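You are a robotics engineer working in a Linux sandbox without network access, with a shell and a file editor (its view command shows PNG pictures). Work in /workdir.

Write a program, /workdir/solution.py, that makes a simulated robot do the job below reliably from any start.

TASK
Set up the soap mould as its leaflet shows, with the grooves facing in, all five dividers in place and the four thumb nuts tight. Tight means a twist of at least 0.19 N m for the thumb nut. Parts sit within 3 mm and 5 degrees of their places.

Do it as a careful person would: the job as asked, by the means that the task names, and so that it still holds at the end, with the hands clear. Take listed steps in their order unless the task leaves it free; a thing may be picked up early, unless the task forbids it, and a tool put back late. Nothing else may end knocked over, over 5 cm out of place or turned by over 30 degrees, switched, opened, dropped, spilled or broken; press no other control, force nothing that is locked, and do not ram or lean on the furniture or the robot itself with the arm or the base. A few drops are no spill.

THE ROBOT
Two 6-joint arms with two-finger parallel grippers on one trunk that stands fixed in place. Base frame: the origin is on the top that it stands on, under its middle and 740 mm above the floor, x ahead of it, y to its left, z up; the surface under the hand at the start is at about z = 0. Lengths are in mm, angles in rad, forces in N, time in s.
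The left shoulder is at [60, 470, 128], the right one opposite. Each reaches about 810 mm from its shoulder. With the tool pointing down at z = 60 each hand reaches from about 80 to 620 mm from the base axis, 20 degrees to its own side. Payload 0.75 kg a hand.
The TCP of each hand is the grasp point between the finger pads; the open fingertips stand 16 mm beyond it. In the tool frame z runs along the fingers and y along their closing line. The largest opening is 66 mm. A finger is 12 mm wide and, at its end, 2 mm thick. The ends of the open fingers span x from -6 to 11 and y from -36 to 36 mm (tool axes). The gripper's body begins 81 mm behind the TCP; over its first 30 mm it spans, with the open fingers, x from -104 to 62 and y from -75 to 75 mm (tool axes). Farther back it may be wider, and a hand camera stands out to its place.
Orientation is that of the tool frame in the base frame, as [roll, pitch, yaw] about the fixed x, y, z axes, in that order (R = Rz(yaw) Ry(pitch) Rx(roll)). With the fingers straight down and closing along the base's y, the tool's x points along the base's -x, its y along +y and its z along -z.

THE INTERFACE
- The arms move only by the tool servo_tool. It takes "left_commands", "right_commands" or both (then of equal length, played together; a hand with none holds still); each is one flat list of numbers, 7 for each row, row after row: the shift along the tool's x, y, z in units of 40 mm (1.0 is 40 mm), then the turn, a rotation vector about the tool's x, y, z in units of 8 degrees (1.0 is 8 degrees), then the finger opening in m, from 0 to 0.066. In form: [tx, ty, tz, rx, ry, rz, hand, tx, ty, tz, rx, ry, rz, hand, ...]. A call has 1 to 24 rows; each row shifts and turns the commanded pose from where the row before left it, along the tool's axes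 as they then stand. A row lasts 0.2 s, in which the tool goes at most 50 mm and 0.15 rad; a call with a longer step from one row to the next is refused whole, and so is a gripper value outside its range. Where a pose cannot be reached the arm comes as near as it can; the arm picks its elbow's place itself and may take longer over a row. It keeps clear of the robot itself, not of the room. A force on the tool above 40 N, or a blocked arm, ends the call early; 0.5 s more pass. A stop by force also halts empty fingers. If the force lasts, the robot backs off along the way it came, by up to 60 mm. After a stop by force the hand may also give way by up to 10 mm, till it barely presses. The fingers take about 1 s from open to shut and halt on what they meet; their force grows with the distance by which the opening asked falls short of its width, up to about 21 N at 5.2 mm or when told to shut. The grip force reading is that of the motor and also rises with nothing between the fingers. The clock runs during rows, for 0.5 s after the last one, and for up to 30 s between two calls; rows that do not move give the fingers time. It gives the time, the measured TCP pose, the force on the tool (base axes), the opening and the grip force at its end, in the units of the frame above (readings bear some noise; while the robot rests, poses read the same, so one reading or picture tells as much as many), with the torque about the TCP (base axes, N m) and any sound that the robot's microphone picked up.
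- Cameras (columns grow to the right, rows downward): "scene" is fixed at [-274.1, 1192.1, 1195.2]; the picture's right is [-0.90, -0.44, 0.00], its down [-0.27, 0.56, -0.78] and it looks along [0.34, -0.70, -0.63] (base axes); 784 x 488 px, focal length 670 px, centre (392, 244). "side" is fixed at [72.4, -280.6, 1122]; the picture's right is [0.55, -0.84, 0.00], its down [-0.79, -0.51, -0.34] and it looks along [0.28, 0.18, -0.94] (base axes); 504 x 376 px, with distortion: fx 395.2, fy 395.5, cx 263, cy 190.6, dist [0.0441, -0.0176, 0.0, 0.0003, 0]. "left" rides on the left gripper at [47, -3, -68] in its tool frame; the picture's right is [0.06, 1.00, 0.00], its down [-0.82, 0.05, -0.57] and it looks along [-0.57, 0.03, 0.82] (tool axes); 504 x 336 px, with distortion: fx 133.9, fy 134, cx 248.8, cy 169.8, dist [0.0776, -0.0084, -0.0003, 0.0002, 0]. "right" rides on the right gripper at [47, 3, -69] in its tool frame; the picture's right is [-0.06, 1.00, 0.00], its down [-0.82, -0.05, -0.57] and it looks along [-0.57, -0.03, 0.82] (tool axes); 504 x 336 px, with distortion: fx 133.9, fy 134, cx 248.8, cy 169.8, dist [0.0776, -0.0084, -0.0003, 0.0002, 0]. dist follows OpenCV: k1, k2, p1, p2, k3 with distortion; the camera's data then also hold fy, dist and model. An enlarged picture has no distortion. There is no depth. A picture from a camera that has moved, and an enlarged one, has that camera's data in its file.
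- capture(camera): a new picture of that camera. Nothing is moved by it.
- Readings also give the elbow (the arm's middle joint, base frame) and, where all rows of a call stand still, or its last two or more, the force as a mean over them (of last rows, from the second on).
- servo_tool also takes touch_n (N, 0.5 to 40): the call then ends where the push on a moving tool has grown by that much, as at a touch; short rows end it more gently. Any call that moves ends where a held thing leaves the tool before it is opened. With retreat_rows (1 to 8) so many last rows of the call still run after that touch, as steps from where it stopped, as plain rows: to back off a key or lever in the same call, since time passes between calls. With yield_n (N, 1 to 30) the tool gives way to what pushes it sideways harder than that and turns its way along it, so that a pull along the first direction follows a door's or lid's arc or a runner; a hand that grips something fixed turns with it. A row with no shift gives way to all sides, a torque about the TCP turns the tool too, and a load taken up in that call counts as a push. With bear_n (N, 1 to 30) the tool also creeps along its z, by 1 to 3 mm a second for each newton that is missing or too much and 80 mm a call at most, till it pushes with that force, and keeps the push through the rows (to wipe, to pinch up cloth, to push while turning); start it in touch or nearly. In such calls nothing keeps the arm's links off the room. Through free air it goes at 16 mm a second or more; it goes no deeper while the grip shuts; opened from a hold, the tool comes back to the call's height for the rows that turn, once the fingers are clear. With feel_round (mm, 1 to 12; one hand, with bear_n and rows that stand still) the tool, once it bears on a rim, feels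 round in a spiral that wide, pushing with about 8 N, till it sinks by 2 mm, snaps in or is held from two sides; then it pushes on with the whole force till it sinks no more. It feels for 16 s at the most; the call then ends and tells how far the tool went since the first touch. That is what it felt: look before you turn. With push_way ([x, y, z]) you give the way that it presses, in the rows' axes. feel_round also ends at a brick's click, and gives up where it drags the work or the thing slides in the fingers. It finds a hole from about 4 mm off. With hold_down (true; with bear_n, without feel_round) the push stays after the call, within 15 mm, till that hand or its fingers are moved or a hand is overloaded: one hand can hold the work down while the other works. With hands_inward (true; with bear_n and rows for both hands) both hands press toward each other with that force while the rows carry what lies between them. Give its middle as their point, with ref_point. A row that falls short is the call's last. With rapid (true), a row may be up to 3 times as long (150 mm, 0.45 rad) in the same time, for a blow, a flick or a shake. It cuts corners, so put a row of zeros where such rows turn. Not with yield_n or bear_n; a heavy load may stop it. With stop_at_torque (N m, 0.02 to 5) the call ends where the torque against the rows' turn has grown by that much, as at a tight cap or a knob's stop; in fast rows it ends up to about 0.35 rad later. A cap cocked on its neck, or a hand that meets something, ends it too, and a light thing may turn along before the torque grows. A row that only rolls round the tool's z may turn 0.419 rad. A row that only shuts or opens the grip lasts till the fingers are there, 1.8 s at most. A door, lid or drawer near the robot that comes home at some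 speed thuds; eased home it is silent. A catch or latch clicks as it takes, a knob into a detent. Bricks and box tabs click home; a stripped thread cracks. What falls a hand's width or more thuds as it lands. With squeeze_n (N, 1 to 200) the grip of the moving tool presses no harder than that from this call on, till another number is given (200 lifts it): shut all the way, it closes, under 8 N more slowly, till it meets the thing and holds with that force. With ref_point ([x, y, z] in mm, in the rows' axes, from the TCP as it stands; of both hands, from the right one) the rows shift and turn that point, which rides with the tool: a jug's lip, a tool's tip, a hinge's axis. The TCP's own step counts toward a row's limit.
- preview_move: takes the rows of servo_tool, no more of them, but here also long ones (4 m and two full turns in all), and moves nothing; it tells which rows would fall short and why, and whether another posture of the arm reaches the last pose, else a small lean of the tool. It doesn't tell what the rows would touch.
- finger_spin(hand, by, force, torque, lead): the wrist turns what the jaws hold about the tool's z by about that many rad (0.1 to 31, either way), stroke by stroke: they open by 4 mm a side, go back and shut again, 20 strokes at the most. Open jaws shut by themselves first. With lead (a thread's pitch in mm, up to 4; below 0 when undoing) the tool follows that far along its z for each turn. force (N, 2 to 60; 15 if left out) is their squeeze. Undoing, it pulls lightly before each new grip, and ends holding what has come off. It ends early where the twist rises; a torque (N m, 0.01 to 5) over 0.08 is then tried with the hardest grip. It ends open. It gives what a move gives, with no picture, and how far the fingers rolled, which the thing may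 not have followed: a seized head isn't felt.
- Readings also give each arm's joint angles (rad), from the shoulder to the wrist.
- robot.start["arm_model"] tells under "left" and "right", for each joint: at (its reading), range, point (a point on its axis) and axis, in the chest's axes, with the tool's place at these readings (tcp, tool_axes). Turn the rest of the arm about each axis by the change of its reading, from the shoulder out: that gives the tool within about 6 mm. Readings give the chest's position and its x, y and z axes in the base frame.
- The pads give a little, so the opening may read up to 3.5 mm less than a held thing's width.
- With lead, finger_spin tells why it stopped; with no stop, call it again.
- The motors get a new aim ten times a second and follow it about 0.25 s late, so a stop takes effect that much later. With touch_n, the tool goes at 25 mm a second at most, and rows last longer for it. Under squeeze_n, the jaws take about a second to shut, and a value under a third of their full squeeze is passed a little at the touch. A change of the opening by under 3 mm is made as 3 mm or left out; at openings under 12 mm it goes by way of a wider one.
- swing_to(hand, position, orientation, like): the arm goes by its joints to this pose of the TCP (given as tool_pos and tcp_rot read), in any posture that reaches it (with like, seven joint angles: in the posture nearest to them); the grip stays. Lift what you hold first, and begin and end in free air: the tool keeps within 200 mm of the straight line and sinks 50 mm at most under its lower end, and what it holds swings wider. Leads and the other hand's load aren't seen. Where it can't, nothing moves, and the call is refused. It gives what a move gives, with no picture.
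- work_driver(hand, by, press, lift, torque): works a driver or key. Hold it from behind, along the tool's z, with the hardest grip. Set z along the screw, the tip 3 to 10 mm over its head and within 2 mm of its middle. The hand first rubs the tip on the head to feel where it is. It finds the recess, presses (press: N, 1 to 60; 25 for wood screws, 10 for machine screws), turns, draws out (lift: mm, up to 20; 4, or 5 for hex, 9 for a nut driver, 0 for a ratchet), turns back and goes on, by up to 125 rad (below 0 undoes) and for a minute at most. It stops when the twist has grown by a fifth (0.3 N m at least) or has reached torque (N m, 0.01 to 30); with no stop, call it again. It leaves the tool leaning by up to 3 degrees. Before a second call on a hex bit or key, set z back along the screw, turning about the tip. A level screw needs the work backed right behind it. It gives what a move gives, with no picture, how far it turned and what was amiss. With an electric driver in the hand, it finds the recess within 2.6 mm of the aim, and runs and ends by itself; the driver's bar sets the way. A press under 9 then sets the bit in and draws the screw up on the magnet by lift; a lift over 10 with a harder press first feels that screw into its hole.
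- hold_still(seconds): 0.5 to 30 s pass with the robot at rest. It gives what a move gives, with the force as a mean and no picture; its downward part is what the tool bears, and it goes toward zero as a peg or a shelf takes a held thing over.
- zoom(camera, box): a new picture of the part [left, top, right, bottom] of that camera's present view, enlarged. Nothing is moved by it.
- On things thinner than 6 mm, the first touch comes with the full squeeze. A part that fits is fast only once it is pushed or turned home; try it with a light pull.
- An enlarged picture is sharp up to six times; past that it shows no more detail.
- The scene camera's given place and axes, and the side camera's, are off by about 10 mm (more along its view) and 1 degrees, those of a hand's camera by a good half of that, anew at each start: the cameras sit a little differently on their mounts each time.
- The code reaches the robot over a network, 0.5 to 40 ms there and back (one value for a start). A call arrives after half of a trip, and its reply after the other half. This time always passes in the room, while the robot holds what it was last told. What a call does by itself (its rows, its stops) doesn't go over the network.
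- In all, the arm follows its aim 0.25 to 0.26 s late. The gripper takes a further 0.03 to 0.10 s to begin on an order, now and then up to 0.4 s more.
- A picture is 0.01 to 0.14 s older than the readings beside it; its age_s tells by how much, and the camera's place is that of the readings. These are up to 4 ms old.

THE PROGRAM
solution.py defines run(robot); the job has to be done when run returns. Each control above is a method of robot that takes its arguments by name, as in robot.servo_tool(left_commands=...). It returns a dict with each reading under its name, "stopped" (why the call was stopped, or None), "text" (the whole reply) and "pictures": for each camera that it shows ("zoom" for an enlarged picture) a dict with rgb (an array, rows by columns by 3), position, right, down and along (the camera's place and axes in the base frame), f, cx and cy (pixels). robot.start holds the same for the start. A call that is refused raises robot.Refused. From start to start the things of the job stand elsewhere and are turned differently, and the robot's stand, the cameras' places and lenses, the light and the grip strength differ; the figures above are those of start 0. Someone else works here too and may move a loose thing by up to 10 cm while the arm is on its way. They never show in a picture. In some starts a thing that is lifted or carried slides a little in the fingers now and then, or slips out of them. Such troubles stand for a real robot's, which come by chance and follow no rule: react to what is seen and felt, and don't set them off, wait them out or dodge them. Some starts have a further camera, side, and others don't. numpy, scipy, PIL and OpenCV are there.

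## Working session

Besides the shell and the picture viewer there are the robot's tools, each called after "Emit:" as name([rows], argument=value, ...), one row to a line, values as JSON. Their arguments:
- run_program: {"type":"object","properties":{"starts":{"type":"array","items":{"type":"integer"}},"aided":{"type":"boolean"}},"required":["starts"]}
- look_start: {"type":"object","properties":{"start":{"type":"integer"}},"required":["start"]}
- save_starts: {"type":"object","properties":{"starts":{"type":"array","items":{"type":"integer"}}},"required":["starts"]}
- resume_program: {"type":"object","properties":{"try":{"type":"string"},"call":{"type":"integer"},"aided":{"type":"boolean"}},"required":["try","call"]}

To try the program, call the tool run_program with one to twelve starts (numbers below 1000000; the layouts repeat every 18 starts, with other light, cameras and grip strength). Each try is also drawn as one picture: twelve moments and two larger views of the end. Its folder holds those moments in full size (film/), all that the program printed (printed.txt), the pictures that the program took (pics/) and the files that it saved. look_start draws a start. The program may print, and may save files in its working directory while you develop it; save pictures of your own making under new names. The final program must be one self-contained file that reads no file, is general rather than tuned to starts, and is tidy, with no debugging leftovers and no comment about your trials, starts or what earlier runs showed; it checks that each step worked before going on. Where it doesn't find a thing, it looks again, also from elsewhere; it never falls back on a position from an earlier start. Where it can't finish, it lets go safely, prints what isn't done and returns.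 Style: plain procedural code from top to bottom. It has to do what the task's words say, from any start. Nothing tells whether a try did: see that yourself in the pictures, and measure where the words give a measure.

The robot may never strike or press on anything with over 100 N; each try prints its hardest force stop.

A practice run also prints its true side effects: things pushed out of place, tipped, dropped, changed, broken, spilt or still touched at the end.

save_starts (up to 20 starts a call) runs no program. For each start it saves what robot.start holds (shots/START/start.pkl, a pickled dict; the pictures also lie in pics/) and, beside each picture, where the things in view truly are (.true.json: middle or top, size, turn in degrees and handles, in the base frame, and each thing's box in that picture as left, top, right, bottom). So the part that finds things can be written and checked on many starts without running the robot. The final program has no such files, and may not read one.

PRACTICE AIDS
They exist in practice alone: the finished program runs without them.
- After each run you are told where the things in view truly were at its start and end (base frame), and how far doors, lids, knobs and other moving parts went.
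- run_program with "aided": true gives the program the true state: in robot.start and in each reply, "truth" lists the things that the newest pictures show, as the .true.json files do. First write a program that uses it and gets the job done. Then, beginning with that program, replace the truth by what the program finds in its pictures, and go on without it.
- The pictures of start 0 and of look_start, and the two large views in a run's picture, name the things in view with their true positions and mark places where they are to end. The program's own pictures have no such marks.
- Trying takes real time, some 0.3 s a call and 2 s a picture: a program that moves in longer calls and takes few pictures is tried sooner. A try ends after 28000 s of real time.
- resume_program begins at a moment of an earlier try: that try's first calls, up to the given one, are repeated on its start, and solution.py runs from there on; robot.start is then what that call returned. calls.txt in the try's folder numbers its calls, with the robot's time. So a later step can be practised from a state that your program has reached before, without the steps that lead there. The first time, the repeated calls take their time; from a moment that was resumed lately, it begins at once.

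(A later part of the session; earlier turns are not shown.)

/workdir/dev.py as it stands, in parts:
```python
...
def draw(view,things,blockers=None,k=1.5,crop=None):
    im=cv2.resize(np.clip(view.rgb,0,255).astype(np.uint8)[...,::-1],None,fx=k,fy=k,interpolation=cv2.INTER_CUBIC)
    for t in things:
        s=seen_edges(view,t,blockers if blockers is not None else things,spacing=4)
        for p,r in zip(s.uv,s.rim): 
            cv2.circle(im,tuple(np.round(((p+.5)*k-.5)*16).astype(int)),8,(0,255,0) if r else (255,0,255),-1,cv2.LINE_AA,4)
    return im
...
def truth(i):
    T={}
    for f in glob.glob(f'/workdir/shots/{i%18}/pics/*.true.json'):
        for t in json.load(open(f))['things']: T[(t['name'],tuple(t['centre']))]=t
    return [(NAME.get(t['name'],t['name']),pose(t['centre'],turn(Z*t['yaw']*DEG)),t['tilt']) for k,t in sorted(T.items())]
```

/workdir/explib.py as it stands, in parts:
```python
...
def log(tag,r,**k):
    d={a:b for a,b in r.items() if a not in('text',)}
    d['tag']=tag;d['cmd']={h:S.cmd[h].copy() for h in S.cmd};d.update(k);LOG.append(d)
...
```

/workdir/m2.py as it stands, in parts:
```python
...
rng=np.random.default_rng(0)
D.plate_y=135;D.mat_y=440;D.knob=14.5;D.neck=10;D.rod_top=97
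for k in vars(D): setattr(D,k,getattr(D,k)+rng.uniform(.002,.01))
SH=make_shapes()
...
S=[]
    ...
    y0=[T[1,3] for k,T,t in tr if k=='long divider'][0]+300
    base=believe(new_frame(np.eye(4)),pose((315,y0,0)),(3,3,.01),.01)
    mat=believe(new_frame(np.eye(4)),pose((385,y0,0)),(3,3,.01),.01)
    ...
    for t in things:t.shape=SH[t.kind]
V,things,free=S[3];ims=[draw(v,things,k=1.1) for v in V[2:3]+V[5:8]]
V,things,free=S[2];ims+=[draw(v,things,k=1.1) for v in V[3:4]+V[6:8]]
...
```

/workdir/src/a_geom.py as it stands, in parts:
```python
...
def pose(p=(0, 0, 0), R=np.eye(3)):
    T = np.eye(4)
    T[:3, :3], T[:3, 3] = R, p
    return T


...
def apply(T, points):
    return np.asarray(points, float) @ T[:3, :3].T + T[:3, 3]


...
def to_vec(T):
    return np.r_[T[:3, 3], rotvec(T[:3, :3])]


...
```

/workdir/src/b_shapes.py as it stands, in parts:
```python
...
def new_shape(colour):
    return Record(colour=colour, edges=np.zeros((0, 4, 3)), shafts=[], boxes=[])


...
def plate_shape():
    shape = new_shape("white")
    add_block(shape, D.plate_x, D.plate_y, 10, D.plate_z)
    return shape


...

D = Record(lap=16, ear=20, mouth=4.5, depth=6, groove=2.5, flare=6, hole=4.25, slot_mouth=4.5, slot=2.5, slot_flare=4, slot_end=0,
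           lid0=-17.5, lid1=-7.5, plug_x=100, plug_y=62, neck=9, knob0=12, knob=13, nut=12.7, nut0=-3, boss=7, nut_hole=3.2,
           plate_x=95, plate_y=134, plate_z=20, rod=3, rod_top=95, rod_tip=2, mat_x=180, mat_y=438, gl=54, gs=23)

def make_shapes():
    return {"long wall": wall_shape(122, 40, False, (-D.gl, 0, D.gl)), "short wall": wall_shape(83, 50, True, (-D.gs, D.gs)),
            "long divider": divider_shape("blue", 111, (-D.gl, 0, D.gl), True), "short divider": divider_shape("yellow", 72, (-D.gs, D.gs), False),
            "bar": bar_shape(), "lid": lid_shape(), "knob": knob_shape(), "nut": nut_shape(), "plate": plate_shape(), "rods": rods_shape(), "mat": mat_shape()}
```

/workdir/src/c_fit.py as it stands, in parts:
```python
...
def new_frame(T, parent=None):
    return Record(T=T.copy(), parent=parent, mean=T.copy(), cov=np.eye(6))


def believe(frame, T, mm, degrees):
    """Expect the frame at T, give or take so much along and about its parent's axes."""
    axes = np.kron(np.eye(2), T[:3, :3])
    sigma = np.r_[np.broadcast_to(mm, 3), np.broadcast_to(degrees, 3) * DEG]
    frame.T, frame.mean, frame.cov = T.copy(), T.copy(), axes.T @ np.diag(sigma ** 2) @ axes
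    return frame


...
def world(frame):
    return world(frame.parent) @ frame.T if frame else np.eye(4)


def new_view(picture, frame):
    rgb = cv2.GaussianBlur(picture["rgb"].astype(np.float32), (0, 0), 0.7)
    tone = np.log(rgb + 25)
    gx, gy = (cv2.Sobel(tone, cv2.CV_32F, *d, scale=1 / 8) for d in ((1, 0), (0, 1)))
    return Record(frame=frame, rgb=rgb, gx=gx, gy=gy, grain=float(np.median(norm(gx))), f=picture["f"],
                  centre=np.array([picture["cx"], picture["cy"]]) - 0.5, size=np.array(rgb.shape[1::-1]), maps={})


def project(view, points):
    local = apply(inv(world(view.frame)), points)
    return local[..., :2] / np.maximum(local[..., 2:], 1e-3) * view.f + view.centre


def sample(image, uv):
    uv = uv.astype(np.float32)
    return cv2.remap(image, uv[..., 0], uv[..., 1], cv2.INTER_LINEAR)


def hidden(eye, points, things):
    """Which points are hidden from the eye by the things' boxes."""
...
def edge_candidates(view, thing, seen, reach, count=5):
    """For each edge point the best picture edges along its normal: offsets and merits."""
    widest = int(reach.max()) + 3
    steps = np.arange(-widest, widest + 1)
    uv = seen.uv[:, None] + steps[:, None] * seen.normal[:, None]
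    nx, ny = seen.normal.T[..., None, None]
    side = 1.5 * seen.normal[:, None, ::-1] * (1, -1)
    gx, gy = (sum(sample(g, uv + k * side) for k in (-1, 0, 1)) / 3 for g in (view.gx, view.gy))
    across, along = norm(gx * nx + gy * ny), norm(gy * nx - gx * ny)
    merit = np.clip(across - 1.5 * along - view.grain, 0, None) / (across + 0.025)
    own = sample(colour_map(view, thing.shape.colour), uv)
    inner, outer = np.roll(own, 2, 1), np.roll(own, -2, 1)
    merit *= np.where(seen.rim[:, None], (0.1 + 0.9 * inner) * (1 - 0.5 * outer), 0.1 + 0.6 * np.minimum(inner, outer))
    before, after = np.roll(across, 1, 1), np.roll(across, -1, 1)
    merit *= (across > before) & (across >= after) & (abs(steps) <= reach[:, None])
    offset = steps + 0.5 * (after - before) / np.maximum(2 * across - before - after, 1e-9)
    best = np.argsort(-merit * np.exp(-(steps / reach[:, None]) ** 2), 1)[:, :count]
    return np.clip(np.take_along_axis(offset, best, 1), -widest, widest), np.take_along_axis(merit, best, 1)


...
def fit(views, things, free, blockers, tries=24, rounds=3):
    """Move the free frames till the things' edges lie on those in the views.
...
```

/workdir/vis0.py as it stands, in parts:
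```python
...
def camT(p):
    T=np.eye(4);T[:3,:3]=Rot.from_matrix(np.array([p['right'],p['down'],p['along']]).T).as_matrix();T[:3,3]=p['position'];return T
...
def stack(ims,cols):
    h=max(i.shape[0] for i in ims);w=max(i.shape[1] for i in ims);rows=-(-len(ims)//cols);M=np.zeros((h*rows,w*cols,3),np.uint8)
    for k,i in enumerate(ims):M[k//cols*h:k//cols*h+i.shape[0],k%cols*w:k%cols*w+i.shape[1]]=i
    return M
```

View /workdir/v/a.png

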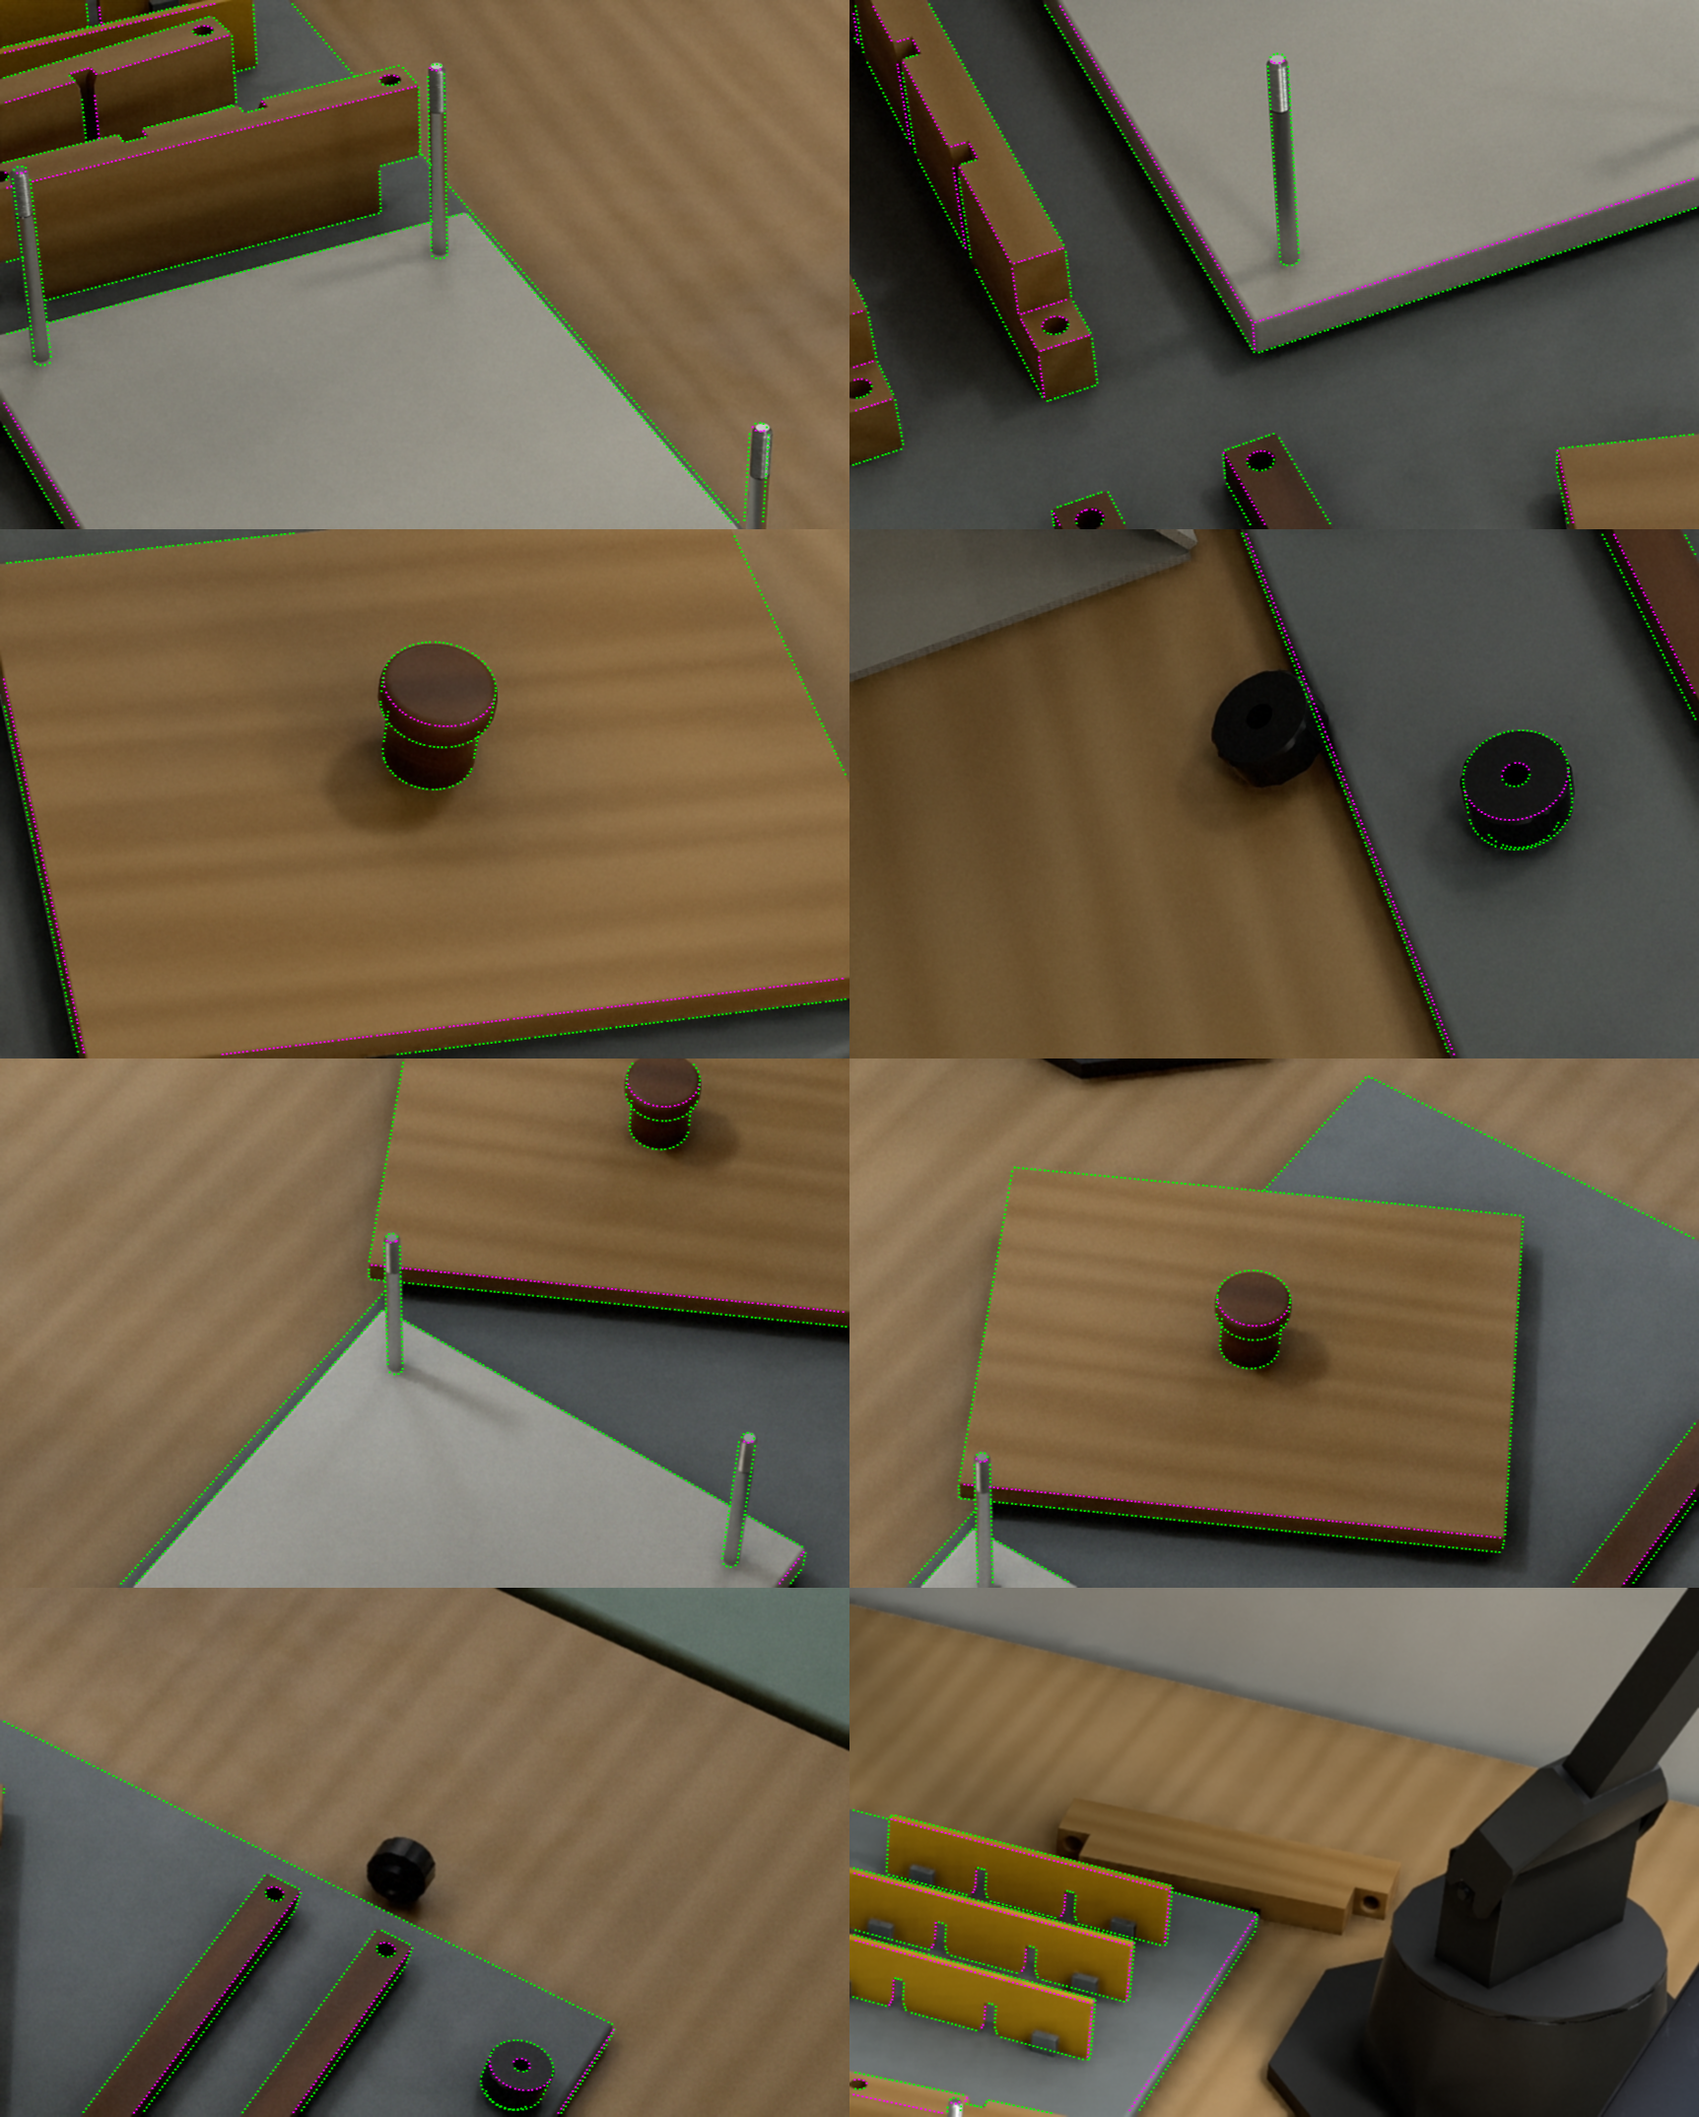

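```bash
cd /workdir; python3 - <<'E'
import re
s=open('src/c_fit.py').read()
s=s.replace('''    tone = np.log(rgb + 25)
    gx, gy = (cv2.Sobel(tone, cv2.CV_32F, *d, scale=1 / 8) for d in ((1, 0), (0, 1)))
''','''    gx, gy = (cv2.Sobel(rgb, cv2.CV_32F, *d, scale=1 / 8) for d in ((1, 0), (0, 1)))
''')
s=s.replace('''    merit = np.clip(across - 1.5 * along - view.grain, 0, None) / (across + 0.025)
''','''    merit = np.clip(across - 1.5 * along - view.grain, 0, None) / (across + 0.025 * (sample(view.rgb, uv).mean(-1) + 25))
''')
open('src/c_fit.py','w').write(s)
s=open('src/b_shapes.py').read()
s=s.replace("D.plate_y, 10, D.plate_z","D.plate_y, D.plate_z0, D.plate_z")
s=s[:s.index('D = Record(')]+'''D = Record(lap=16.5, ear=20, mouth=4.4, depth=6, groove=2.5, flare=6, hole=3.75, slot_mouth=4.5, slot=2.5, slot_flare=5, slot_end=-1,
           lid0=-15.5, lid1=-6.5, plug_x=100, plug_y=62, neck=11.7, knob0=13.5, knob=14.5, nut=12.5, nut0=-3, boss=8, nut_hole=3.2,
           plate_x=95, plate_y=134, plate_z=26, plate_z0=14, rod=3, rod_top=103, rod_tip=2, mat_x=180, mat_y=440, gl=54, gs=23)
'''+s[s.index('\n\ndef make_shapes'):]
open('src/b_shapes.py','w').write(s)
s=open('m2.py').read()
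s=s.replace("D.plate_y=135;D.mat_y=440;D.knob=14.5;D.neck=10;D.rod_top=97\n","")
s=s[:s.index("V,things,free=S[3]")]
s=s.replace("pose((315,y0,0))","pose((314,y0,0))")
open('m2.py','w').write(s)
E
time python3 m2.py
```

```text
1 [312.91  -4.97  -0.01] [385.56  -3.08   0.  ] [('plate', 2212, 0.36), ('rods', 875, 0.25), ('mat', 2347, 0.2), ('bar', 758, 0.33), ('bar', 897, 0.33), ('long divider', 1043, 0.29)]
0 [ 312.81 -105.09    0.  ] [ 383.93 -103.31   -0.  ] [('plate', 2596, 0.31), ('rods', 1206, 0.25), ('mat', 2697, 0.16), ('bar', 746, 0.35), ('bar', 1055, 0.14), ('long divider', 1047, 0.26)]
10 [312.93  -4.8   -0.  ] [385.92  -6.55  -0.  ] [('plate', 1651, 0.34), ('rods', 614, 0.26), ('mat', 2431, 0.23), ('bar', 1204, 0.28), ('bar', 1252, 0.31), ('long divider', 749, 0.31)]
11 [312.84  44.89   0.  ] [385.65  46.12  -0.01] [('plate', 1899, 0.33), ('rods', 974, 0.27), ('mat', 2518, 0.21), ('bar', 507, 0.3), ('bar', 1004, 0.27), ('long divider', 1107, 0.28)]
lap=16.62(0.04), ear=20.21(0.06), mouth=4.47(0.05), depth=6.04(0.06), groove=2.65(0.04), flare=6.01(2.24), hole=3.78(0.03), slot_mouth=4.60(0.09), slot=2.61(0.05), slot_flare=4.73(0.42), slot_end=-0.81(0.13), lid0=-14.71(0.12), lid1=-5.86(0.10), plug_x=100.00(2.24), plug_y=62.01(2.24), neck=11.80(0.08), knob0=13.63(0.23), knob=14.27(0.05), nut=12.23(0.03), nut0=-4.26(0.16), boss=10.22(0.09), nut_hole=3.27(0.07), plate_x=94.73(0.03), plate_y=133.81(0.03), plate_z=26.37(0.11), plate_z0=14.37(0.13), rod=2.93(0.02), rod_top=102.47(0.15), rod_tip=2.03(0.08), mat_x=179.78(0.03), mat_y=439.74(0.07), gl=54.01(0.06), gs=22.99(0.03)
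[312.92  -4.87  -0.  ] [385.3  -3.4   0. ]
[ 312.74 -104.82    0.  ] [ 383.91 -103.46   -0.  ]
[313.  -5.  -0.] [385.64  -6.73   0.  ]
[312.94  45.24   0.  ] [385.54  46.11  -0.  ]
real	1m12.041s
user	2m5.789s
sys	0m2.832s
```

```bash
cd /workdir
python3 - <<'E'
s=open('/workdir/src/b_shapes.py').read()
s=s[:s.index('D = Record(')]+'''D = Record(lap=16.5, ear=20.1, mouth=4.5, depth=6, groove=2.6, flare=6, hole=3.8, slot_mouth=4.6, slot=2.6, slot_flare=5, slot_end=-0.8,
           lid0=-15.3, lid1=-5.6, plug_x=100, plug_y=62, neck=11.7, knob0=13.5, knob=14.3, nut=12.3, nut0=-3.5, boss=7.5, nut_hole=3.2,
           plate_x=94.8, plate_y=133.8, plate_z=26, plate_z0=14.2, rod=2.95, rod_top=102.6, rod_tip=2, mat_x=179.8, mat_y=439.8, gl=54, gs=23)
'''+s[s.index('\n\ndef make_shapes'):]
open('/workdir/src/b_shapes.py','w').write(s)
E
cat >> dev.py <<'E'
def undist(p):
    if 'dist' not in p: return p
    K=np.array([[p['f'],0,p['cx']-.5],[0,p['fy'],p['cy']-.5],[0,0,1]]);K2=K.copy();K2[1,1]=K2[0,0]=p['f']*(1.075 if p['f']<200 else 1.02)
    q=dict(p);q['rgb']=cv2.undistort(p['rgb'],K,np.array(p['dist'],float),None,K2);q['f']=K2[0,0];del q['dist'];return q
def y0_of(i): return [T[1,3] for k,T,t in truth(i) if k=='long divider'][0]+300
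def true_things(i,SH):
    th=lambda k,fr: Record(kind=k,shape=SH[k],frame=fr)
    y0=y0_of(i);base=new_frame(pose((313,y0,0)))
    things=[th('plate',base),th('rods',base),th('mat',new_frame(pose((385,y0,0))))]
    for k,T,tilt in truth(i):
        if tilt: continue
        fr=new_frame(T);things.append(th(k,fr))
        if k=='lid':things.append(th('knob',fr));fr.T[2,3]=31.5
    return things
E
cat > m3.py <<'E'
from dev import *
SH=make_shapes();out=[];cams={}
for i in range(18):
    s=pickle.load(open(f'shots/{i}/start.pkl','rb'));things=true_things(i,SH);msg=''
    for c,p in s['pictures'].items():
        fr=believe(new_frame(np.eye(4)),camT(p),12,1 if c in('scene','side') else 3)
        v=new_view(undist(p),fr);fit([v],things,[fr],things,tries=60);cams[i,c]=fr.T
        msg+=f" {c} {to_vec(inv(camT(p))@fr.T)/np.r_[1,1,1,DEG,DEG,DEG]}"
        for t in things+[Record(kind='table',frame=things[0].frame,shape=Record(colour='table',boxes=[[(-190,-300,-5),(-125,0,0)]]))]:
            if t.kind in('rods',):continue
            rng=np.random.default_rng(0);b=np.array(t.shape.boxes[-1 if t.kind in('knob',) else 0],float)
            P=rng.uniform(b[0]+1.5,b[1]-1.5,(200,3));P[:100,2]=b[1,2];P[100:150,1]=b[0,1];P[150:,1]=b[1,1]
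            if t.kind in('mat','plate','table','lid','nut','knob','bar'):P=P[:100]
            if 'divider' in t.kind:P=P[100:]
            P=apply(world(t.frame),P);uv=project(v,P);ok=(uv>0).all(1)&(uv<v.size-1).all(1)&~hidden(fr.T[:3,3],P,things)
            if ok.sum()>10: out.append((i,c,t.kind,t.shape.colour,sample(v.rgb,uv[None,ok])[0]))
    if i<4:print(i,msg)
pickle.dump((out,cams),open('v/col.pkl','wb'))
E
time python3 m3.py; python3 - <<'E'
from dev import *
out,cams=pickle.load(open('v/col.pkl','rb'))
W={(i,c):np.median(p[p.mean(1)>=np.percentile(p.mean(1),60)],0) for i,c,k,col,p in out if k=='plate'}
ch=lambda p:np.stack([np.log((p[...,0]+3)/(p[...,1]+3)),np.log((p[...,2]+3)/(p[...,1]+3))],-1)
print('white',np.percentile([ch(w) for w in W.values()],[0,10,50,90,100],0).T,np.percentile([w.mean() for w in W.values()],[0,10,50,90,100]))
im=np.full((900,1400,3),255,np.uint8)
COL={'wood':(0,120,255),'table':(0,200,0),'yellow':(0,220,220),'blue':(255,0,0),'brown':(0,0,140),'grey':(150,150,150),'white':(255,200,255),'black':(0,0,0)}
for i,c,k,col,p in out:
    if (i,c) not in W or W[i,c].mean()<100:continue
    q=ch(p)-ch(W[i,c]);l=np.log(p.mean(1)/W[i,c].mean())
    for a,b in zip(q[:30],l[:30]):
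        cv2.circle(im,(int(400+a[0]*350),int(300-a[1]*300)),1,COL[col],-1);cv2.circle(im,(int(1350+b*220),int(300-a[1]*300)),1,COL[col],-1)
for x in np.arange(-1,1.1,.25):cv2.putText(im,'%g'%x,(int(400+x*350),890),0,.4,(0,0,0))
for x in np.arange(-2.5,0.1,.5):cv2.putText(im,'%g'%x,(int(1350+x*220),890),0,.4,(0,0,0))
for x in np.arange(-2,1.1,.25):cv2.putText(im,'%g'%x,(0,int(300-x*300)),0,.4,(0,0,0))
cv2.imwrite('v/a.png',im)
for col in COL:
    A=np.concatenate([np.c_[ch(p)-ch(W[i,c]),np.log(p.mean(1)/W[i,c].mean())] for i,c,k,cc,p in out if cc==col and (i,c) in W and W[i,c].mean()>100])
    if col!='black':A=A[A[:,2]>-1.3] if col not in('wood','table','yellow') else A[A[:,1]<-.15]
    print(col,np.percentile(A,[5,25,50,75,95],0).T.round(2).tolist())
E
```

```text
0  scene [ 3.   -3.89 19.81  0.17  0.66  0.14] right [ -6.98  10.24 -10.94   3.95  -2.12   1.69] left [ 2.51  0.12  1.75  1.35 -0.75 -1.21] side [-1.55  4.49 -1.18  1.07 -0.38  0.28]
1  scene [ 9.25  1.52 -3.59 -0.75 -0.69  0.63] right [-0.84 -2.65 -0.92  1.25 -1.13  2.55] left [-3.02 -1.24  1.97 -1.95 -1.28  3.16] side [-10.22  -6.57   0.37  -0.62   0.29   0.1 ]
2  scene [  0.04  -5.51 -16.04   0.1   -0.1    0.23] right [-7.71  5.23  2.07 -0.23  1.64 -3.05] left [ 4.68  8.11 -9.41  0.97 -1.65 -3.28] side [ 5.24  6.5   4.38  0.48 -0.13  0.6 ]
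3  scene [ 1.51 -4.48 23.34  0.57  0.1   0.6 ] right [ 4.58  0.21 -7.29  1.01  1.57  3.48] left [ 8.54  4.02  3.63 -1.27  0.61  2.38] side [-0.47  1.94 -5.2  -0.18  0.33  0.22]
white [[-0.07 -0.03 -0.    0.03  0.06]
 [-0.1  -0.06 -0.04 -0.    0.03]] [139.91 159.09 184.8  211.29 252.07]
real	0m18.808s
user	0m30.126s
sys	0m0.252s
<stdin>:10: RuntimeWarning: divide by zero encountered in log
Traceback (most recent call last):
  File "<stdin>", line 12, in <module>
OverflowError: cannot convert float infinity to integer
```

View /workdir/v/a.png

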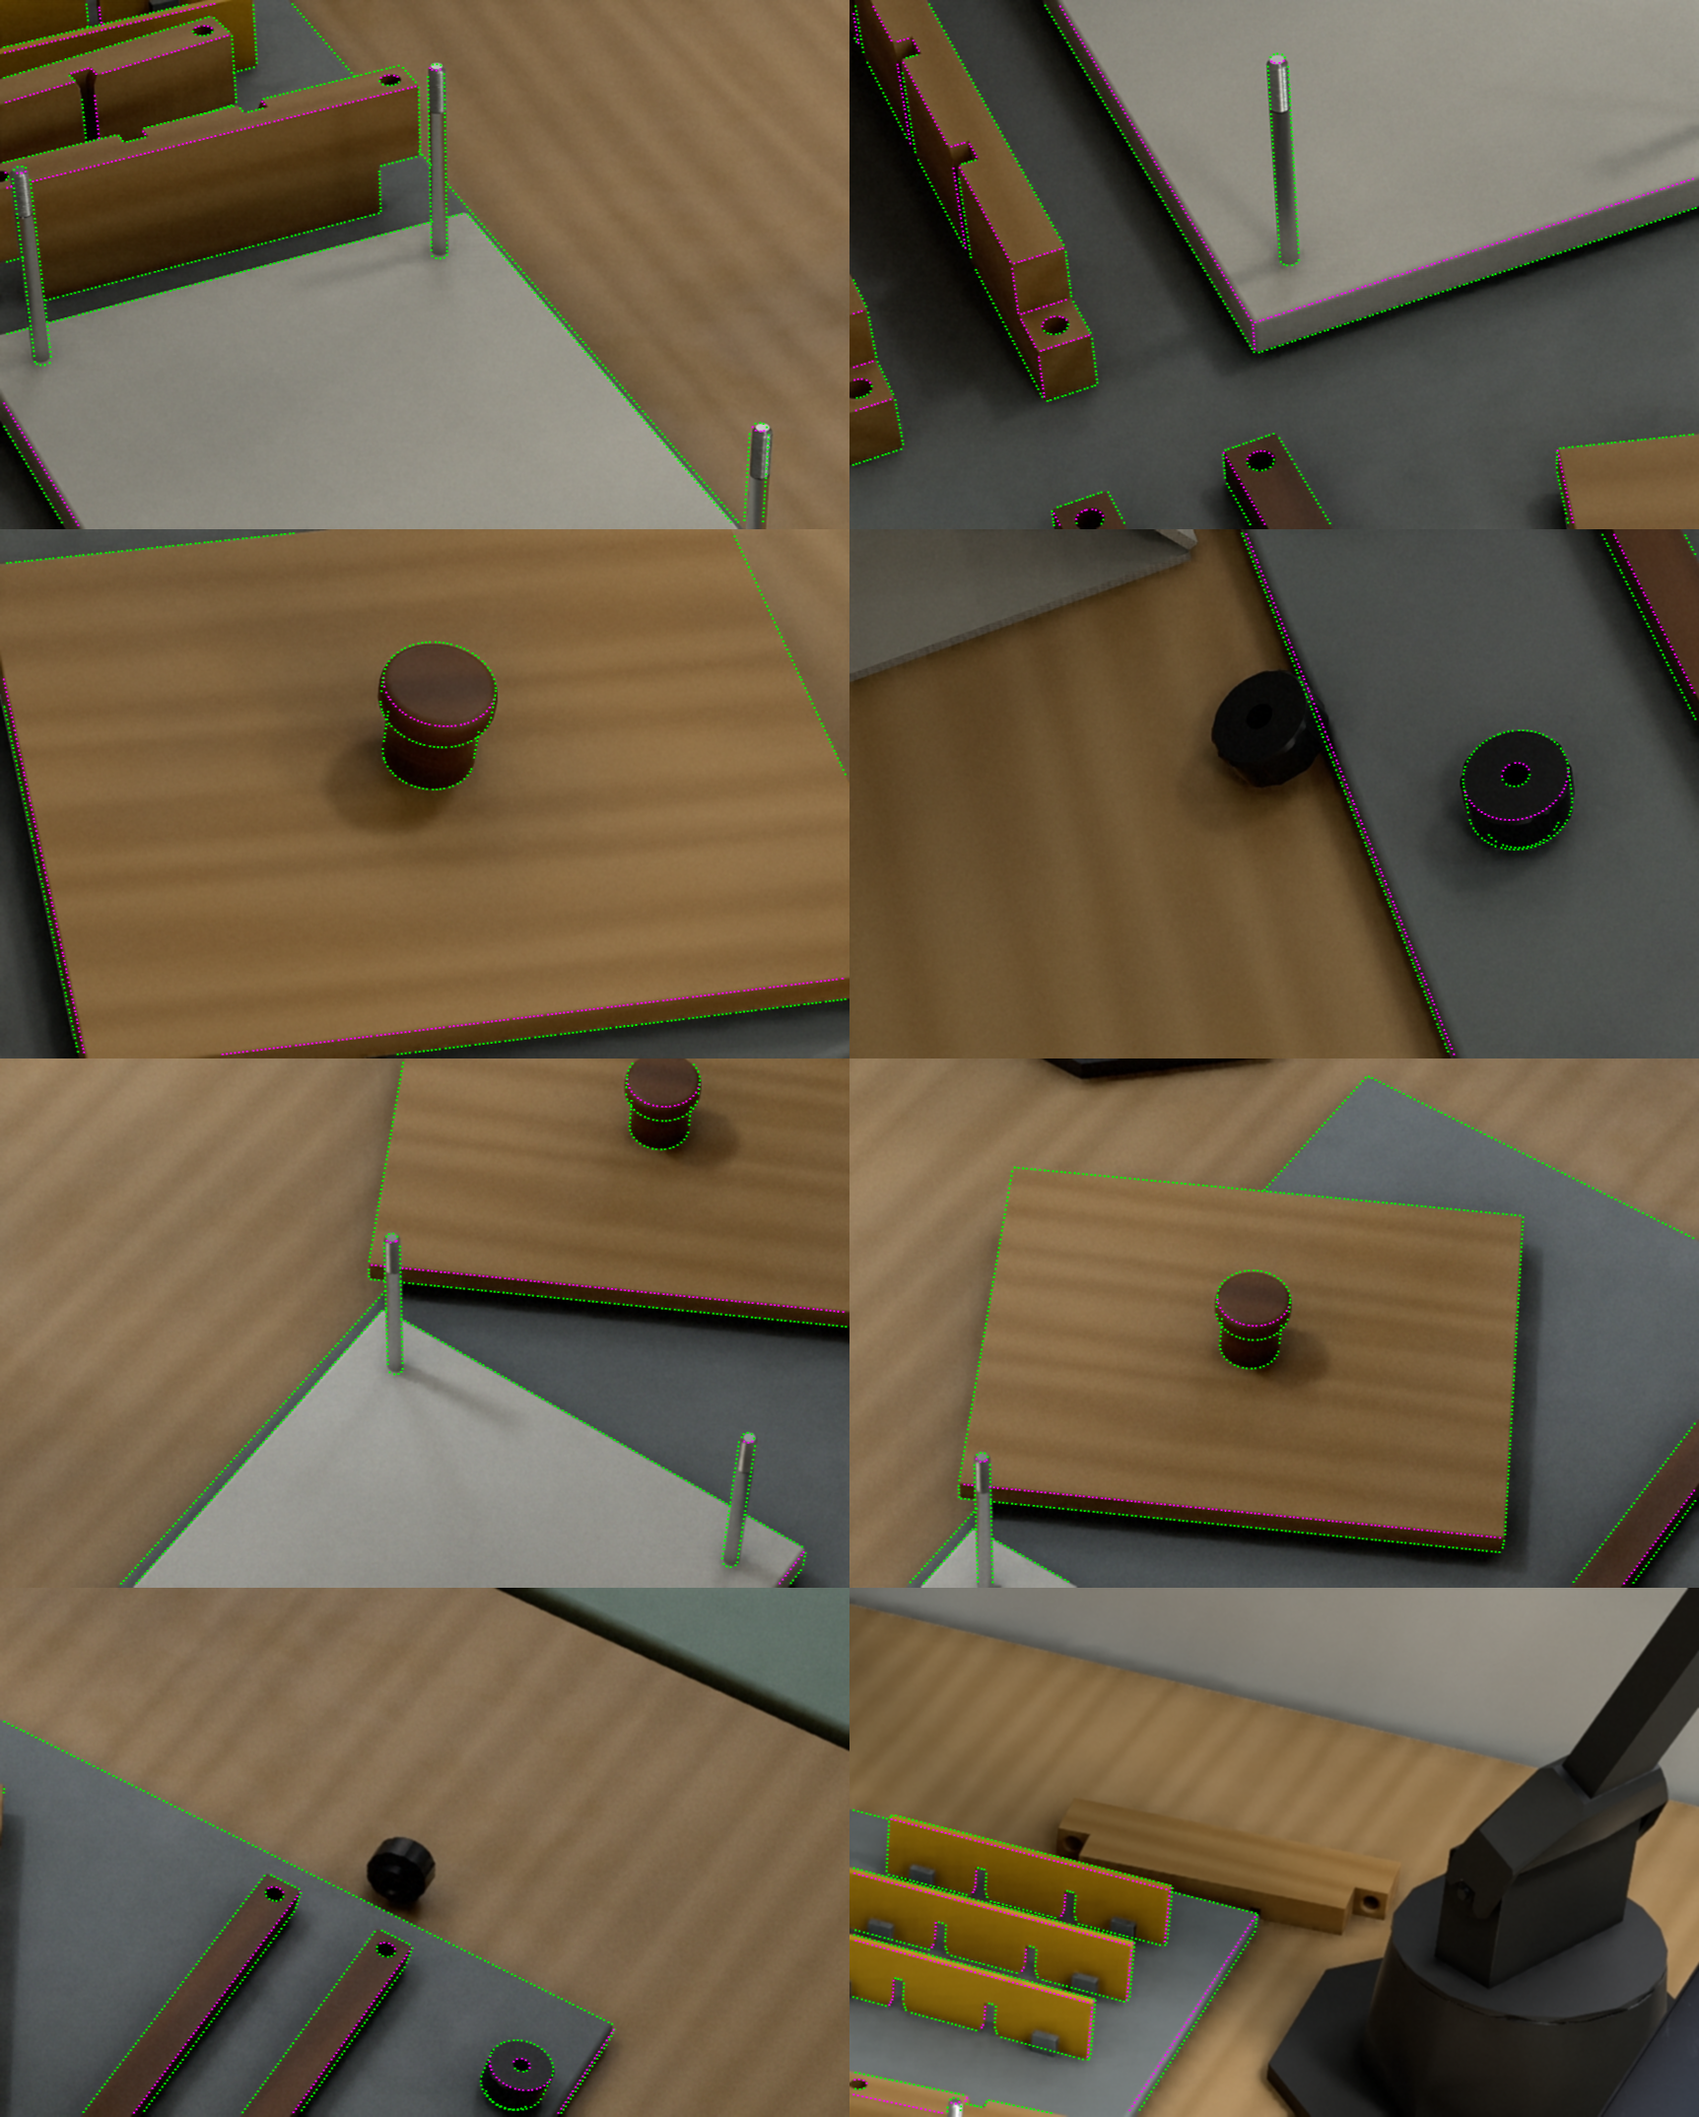

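```bash
cd /workdir; rm v/a.png; python3 - <<'E'
from dev import *
out,cams=pickle.load(open('v/col.pkl','rb'))
W={(i,c):np.median(p[p.mean(1)>=np.percentile(p.mean(1),60)],0) for i,c,k,col,p in out if k=='plate'}
ch=lambda p:np.stack([np.log((p[...,0]+6)/(p[...,1]+6)),np.log((p[...,2]+6)/(p[...,1]+6))],-1)
im=np.full((640,1200,3),255,np.uint8)
COL={'wood':(0,120,255),'table':(0,200,0),'yellow':(0,220,220),'blue':(255,0,0),'brown':(0,0,140),'grey':(150,150,150),'white':(255,200,255),'black':(0,0,0)}
for i,c,k,col,p in out:
    q=ch(p);l=p.mean(1)
    for a,b in zip(q[:40],l[:40]):
        cv2.circle(im,(int(330+a[0]*300),int(200-a[1]*200)),1,COL[col],-1);cv2.circle(im,(int(680+b*2),int(200-a[1]*200)),1,COL[col],-1)
for x in np.arange(-1,1.1,.25):cv2.putText(im,'%g'%x,(int(330+x*300),630),0,.4,(0,0,0))
for x in np.arange(0,255,50):cv2.putText(im,'%g'%x,(int(680+x*2),630),0,.4,(0,0,0))
for x in np.arange(-2,1.1,.25):cv2.putText(im,'%g'%x,(0,int(200-x*200)),0,.4,(0,0,0))
cv2.imwrite('v/a.png',im)
E
```

```text
(no output)
```

View /workdir/v/a.png

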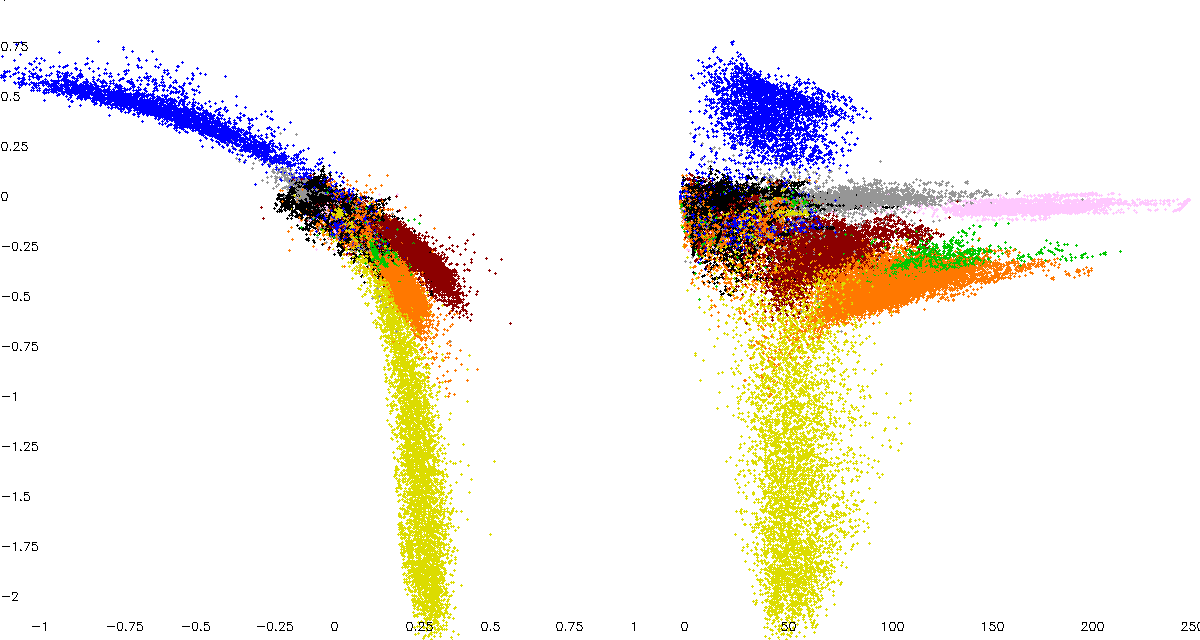

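```bash
cd /workdir; python3 - <<'E'
s=open('src/c_fit.py').read()
s=s.replace('''def new_view(picture, frame):
    rgb = cv2.GaussianBlur(picture["rgb"].astype(np.float32), (0, 0), 0.7)
''','''def new_view(picture, frame, white=1.0):
    rgb = cv2.GaussianBlur((picture["rgb"] / white).astype(np.float32), (0, 0), 0.7)
''')
s=s.replace('''def project(view, points):''','''def ramp(value, zero, one):
    return np.clip((value - zero) / (one - zero), 0, 1)


def colour_map(view, colour):
    """How much each pixel looks like that material, from 0 to 1."""
    if not view.maps:
        red, green, blue = np.log(view.rgb + 6).transpose(2, 0, 1)
        warm, deep, light = red - green, green - blue, view.rgb.mean(-1)
        hue = warm / np.maximum(deep, 0.05)
        plain = ramp(abs(warm + deep), 0.45, 0.25)
        view.maps = {
            "blue": ramp(-warm - deep, 0.3, 0.55),
            "yellow": ramp(deep, 0.45, 0.8) * ramp(hue, 0.48, 0.33),
            "wood": ramp(deep, 0.15, 0.27) * ramp(hue, 0.2, 0.32) * ramp(hue, 0.95, 0.72) * ramp(light, 8, 25),
            "brown": ramp(warm, 0.08, 0.18) * ramp(hue, 0.6, 0.85),
            "black": ramp(light, 90, 45) * ramp(abs(warm + deep), 0.9, 0.5),
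            "grey": plain * ramp(light, 25, 45),
            "white": plain * ramp(light, 50, 110),
            "steel": 0.8 * plain}
    return view.maps[colour]


def project(view, points):''')
s=s.replace('''    before, after = np.roll(across''','''    if thing.shape.colour in ("white", "black"):
        brighter_outside = (gx * nx + gy * ny).sum(-1) > 0
        merit *= np.where(seen.rim[:, None] & (brighter_outside == (thing.shape.colour == "white")), 0.2, 1)
    before, after = np.roll(across''')
open('src/c_fit.py','w').write(s)
E
cat > m4.py <<'E'
from dev import *
from explib import pose as rpose
SH=make_shapes();out={}
fing=new_shape('black')
for s in(-1,1):
    for z in range(-70,16,6):
        d=16-z;lo,hi=32,37+.42*d
        fing.boxes.append([(-8-.15*d,min(s*lo,s*hi),z),(8+.2*d,max(s*lo,s*hi),z+6.7)])
for i in(0,10,11):
    L=pickle.load(open(f'runs/005_start{i}/log.pkl','rb'));things=true_things(i,SH)
    prev={};ims=[]
    for k,d in enumerate(L):
        if d['tag']!='cal' or 'cam' not in d:continue
        h=d['cam'];p=d['pictures']['zoom'];C=camT(p);M=inv(rpose(d['state'],h))@C
        fr=believe(new_frame(np.eye(4)),C,10,3)
        F=Record(shape=fing,frame=new_frame(inv(M),fr))
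        V=[new_view(p,fr),new_view(L[k+1]['pictures']['zoom'],fr)]
        fit(V[:1],things,[fr],things+[F],tries=60);believe(fr,fr.T,3,1);fit(V,things,[fr],things+[F],tries=4)
        m=sum(t.match*t.shown for t in things)/sum(t.shown for t in things)
        out.setdefault((i,h),[]).append(dict(C=fr.T,cov=fr.spread,given=C,M=M,st=d['state'],cmd=d['cmd'][h],m=m))
        if len(out[i,h])<5:print(i,h,round(m,2),to_vec(inv(C)@fr.T)/np.r_[1,1,1,DEG,DEG,DEG],np.sqrt(np.diag(fr.spread))/np.r_[1,1,1,DEG,DEG,DEG])
        if len(out[i,h])in(3,9):ims.append(draw(V[0],things,things+[F],1.4))
    out[i]={k:v for k,v in L[0].items() if k!='pictures'}
cv2.imwrite('v/a.png',stack(ims,2))
pickle.dump(out,open('v/cal.pkl','wb'))
E
time python3 m4.py
```

```text
0 left 0.46 [ 1.26 -0.81  1.08  0.94 -0.5  -1.39] [0.34 0.38 0.23 0.1  0.05 0.04]
0 left 0.46 [ 1.34  0.11  1.53  1.61  0.65 -1.39] [0.24 0.36 0.17 0.08 0.05 0.03]
0 left 0.47 [ 0.65  1.5   1.18  1.69  0.67 -1.07] [0.45 0.38 0.24 0.07 0.08 0.03]
0 left 0.4 [ 0.48  0.47  1.89  1.17  1.31 -0.56] [0.31 0.43 0.34 0.1  0.07 0.05]
0 right 0.44 [-3.47  8.71 -4.39  3.81 -3.56  1.73] [0.18 0.2  0.13 0.05 0.03 0.02]
0 right 0.44 [ -1.58  10.22 -10.81   4.01  -1.75   3.7 ] [0.19 0.24 0.16 0.08 0.04 0.02]
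0 right 0.41 [  4.25  11.73 -14.33   4.33  -2.75   1.83] [0.3  0.3  0.19 0.08 0.05 0.04]
0 right 0.42 [ 7.51 13.72 -5.04 -0.36 -5.1   0.14] [0.35 0.46 0.44 0.1  0.08 0.06]
10 left 0.43 [ 0.59 -0.01  5.18 -0.54 -2.4  -4.72] [0.36 0.36 0.17 0.07 0.06 0.05]
10 left 0.45 [ 9.9   0.81  1.64 -1.19 -1.56 -4.83] [0.2  0.26 0.15 0.06 0.04 0.03]
10 left 0.38 [ 9.18 -0.18  0.92 -2.66 -2.15 -3.68] [0.21 0.22 0.12 0.07 0.04 0.04]
10 left 0.5 [ 5.93 -5.19  4.53 -0.32 -1.53 -5.28] [0.36 0.36 0.28 0.06 0.07 0.06]
10 right 0.42 [-7.58 -7.99  3.11 -2.32  2.24  0.01] [0.39 0.49 0.24 0.09 0.07 0.04]
10 right 0.45 [-11.66  -6.32   6.88  -2.34   2.14  -2.52] [0.24 0.19 0.11 0.06 0.04 0.04]
10 right 0.43 [-12.3   -5.43   1.48  -0.84   3.98   0.55] [0.2  0.25 0.16 0.09 0.05 0.05]
10 right 0.59 [-7.15 -4.05  5.17 -2.89  1.26 -1.67] [0.24 0.38 0.12 0.11 0.05 0.05]
11 left 0.38 [ 2.33 -2.62  4.12 -1.29  2.04 -0.32] [0.42 0.53 0.23 0.08 0.08 0.05]
11 left 0.37 [ 2.38 -4.96  3.06 -0.86  2.24  0.58] [0.2  0.3  0.15 0.06 0.05 0.05]
11 left 0.51 [ 2.87 -7.12  4.18 -1.64  1.81  0.35] [0.22 0.26 0.14 0.07 0.04 0.04]
11 left 0.51 [ 3.88 -6.41  4.06 -1.79  0.7  -0.74] [0.2  0.26 0.12 0.06 0.05 0.03]
11 right 0.51 [-8.92  1.52 -7.9  -0.21  1.24 -3.11] [0.11 0.16 0.11 0.05 0.03 0.02]
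11 right 0.44 [-6.51  1.15 -5.18 -1.08  1.21 -3.18] [0.17 0.32 0.16 0.07 0.03 0.02]
11 right 0.45 [-3.97  2.51 -6.32 -1.51  2.03 -2.6 ] [0.24 0.28 0.15 0.06 0.05 0.05]
11 right 0.43 [-6.37  1.47 -9.77 -0.39  0.81 -2.88] [0.24 0.32 0.2  0.07 0.04 0.04]
real	1m10.328s
user	1m28.495s
sys	0m0.196s
```

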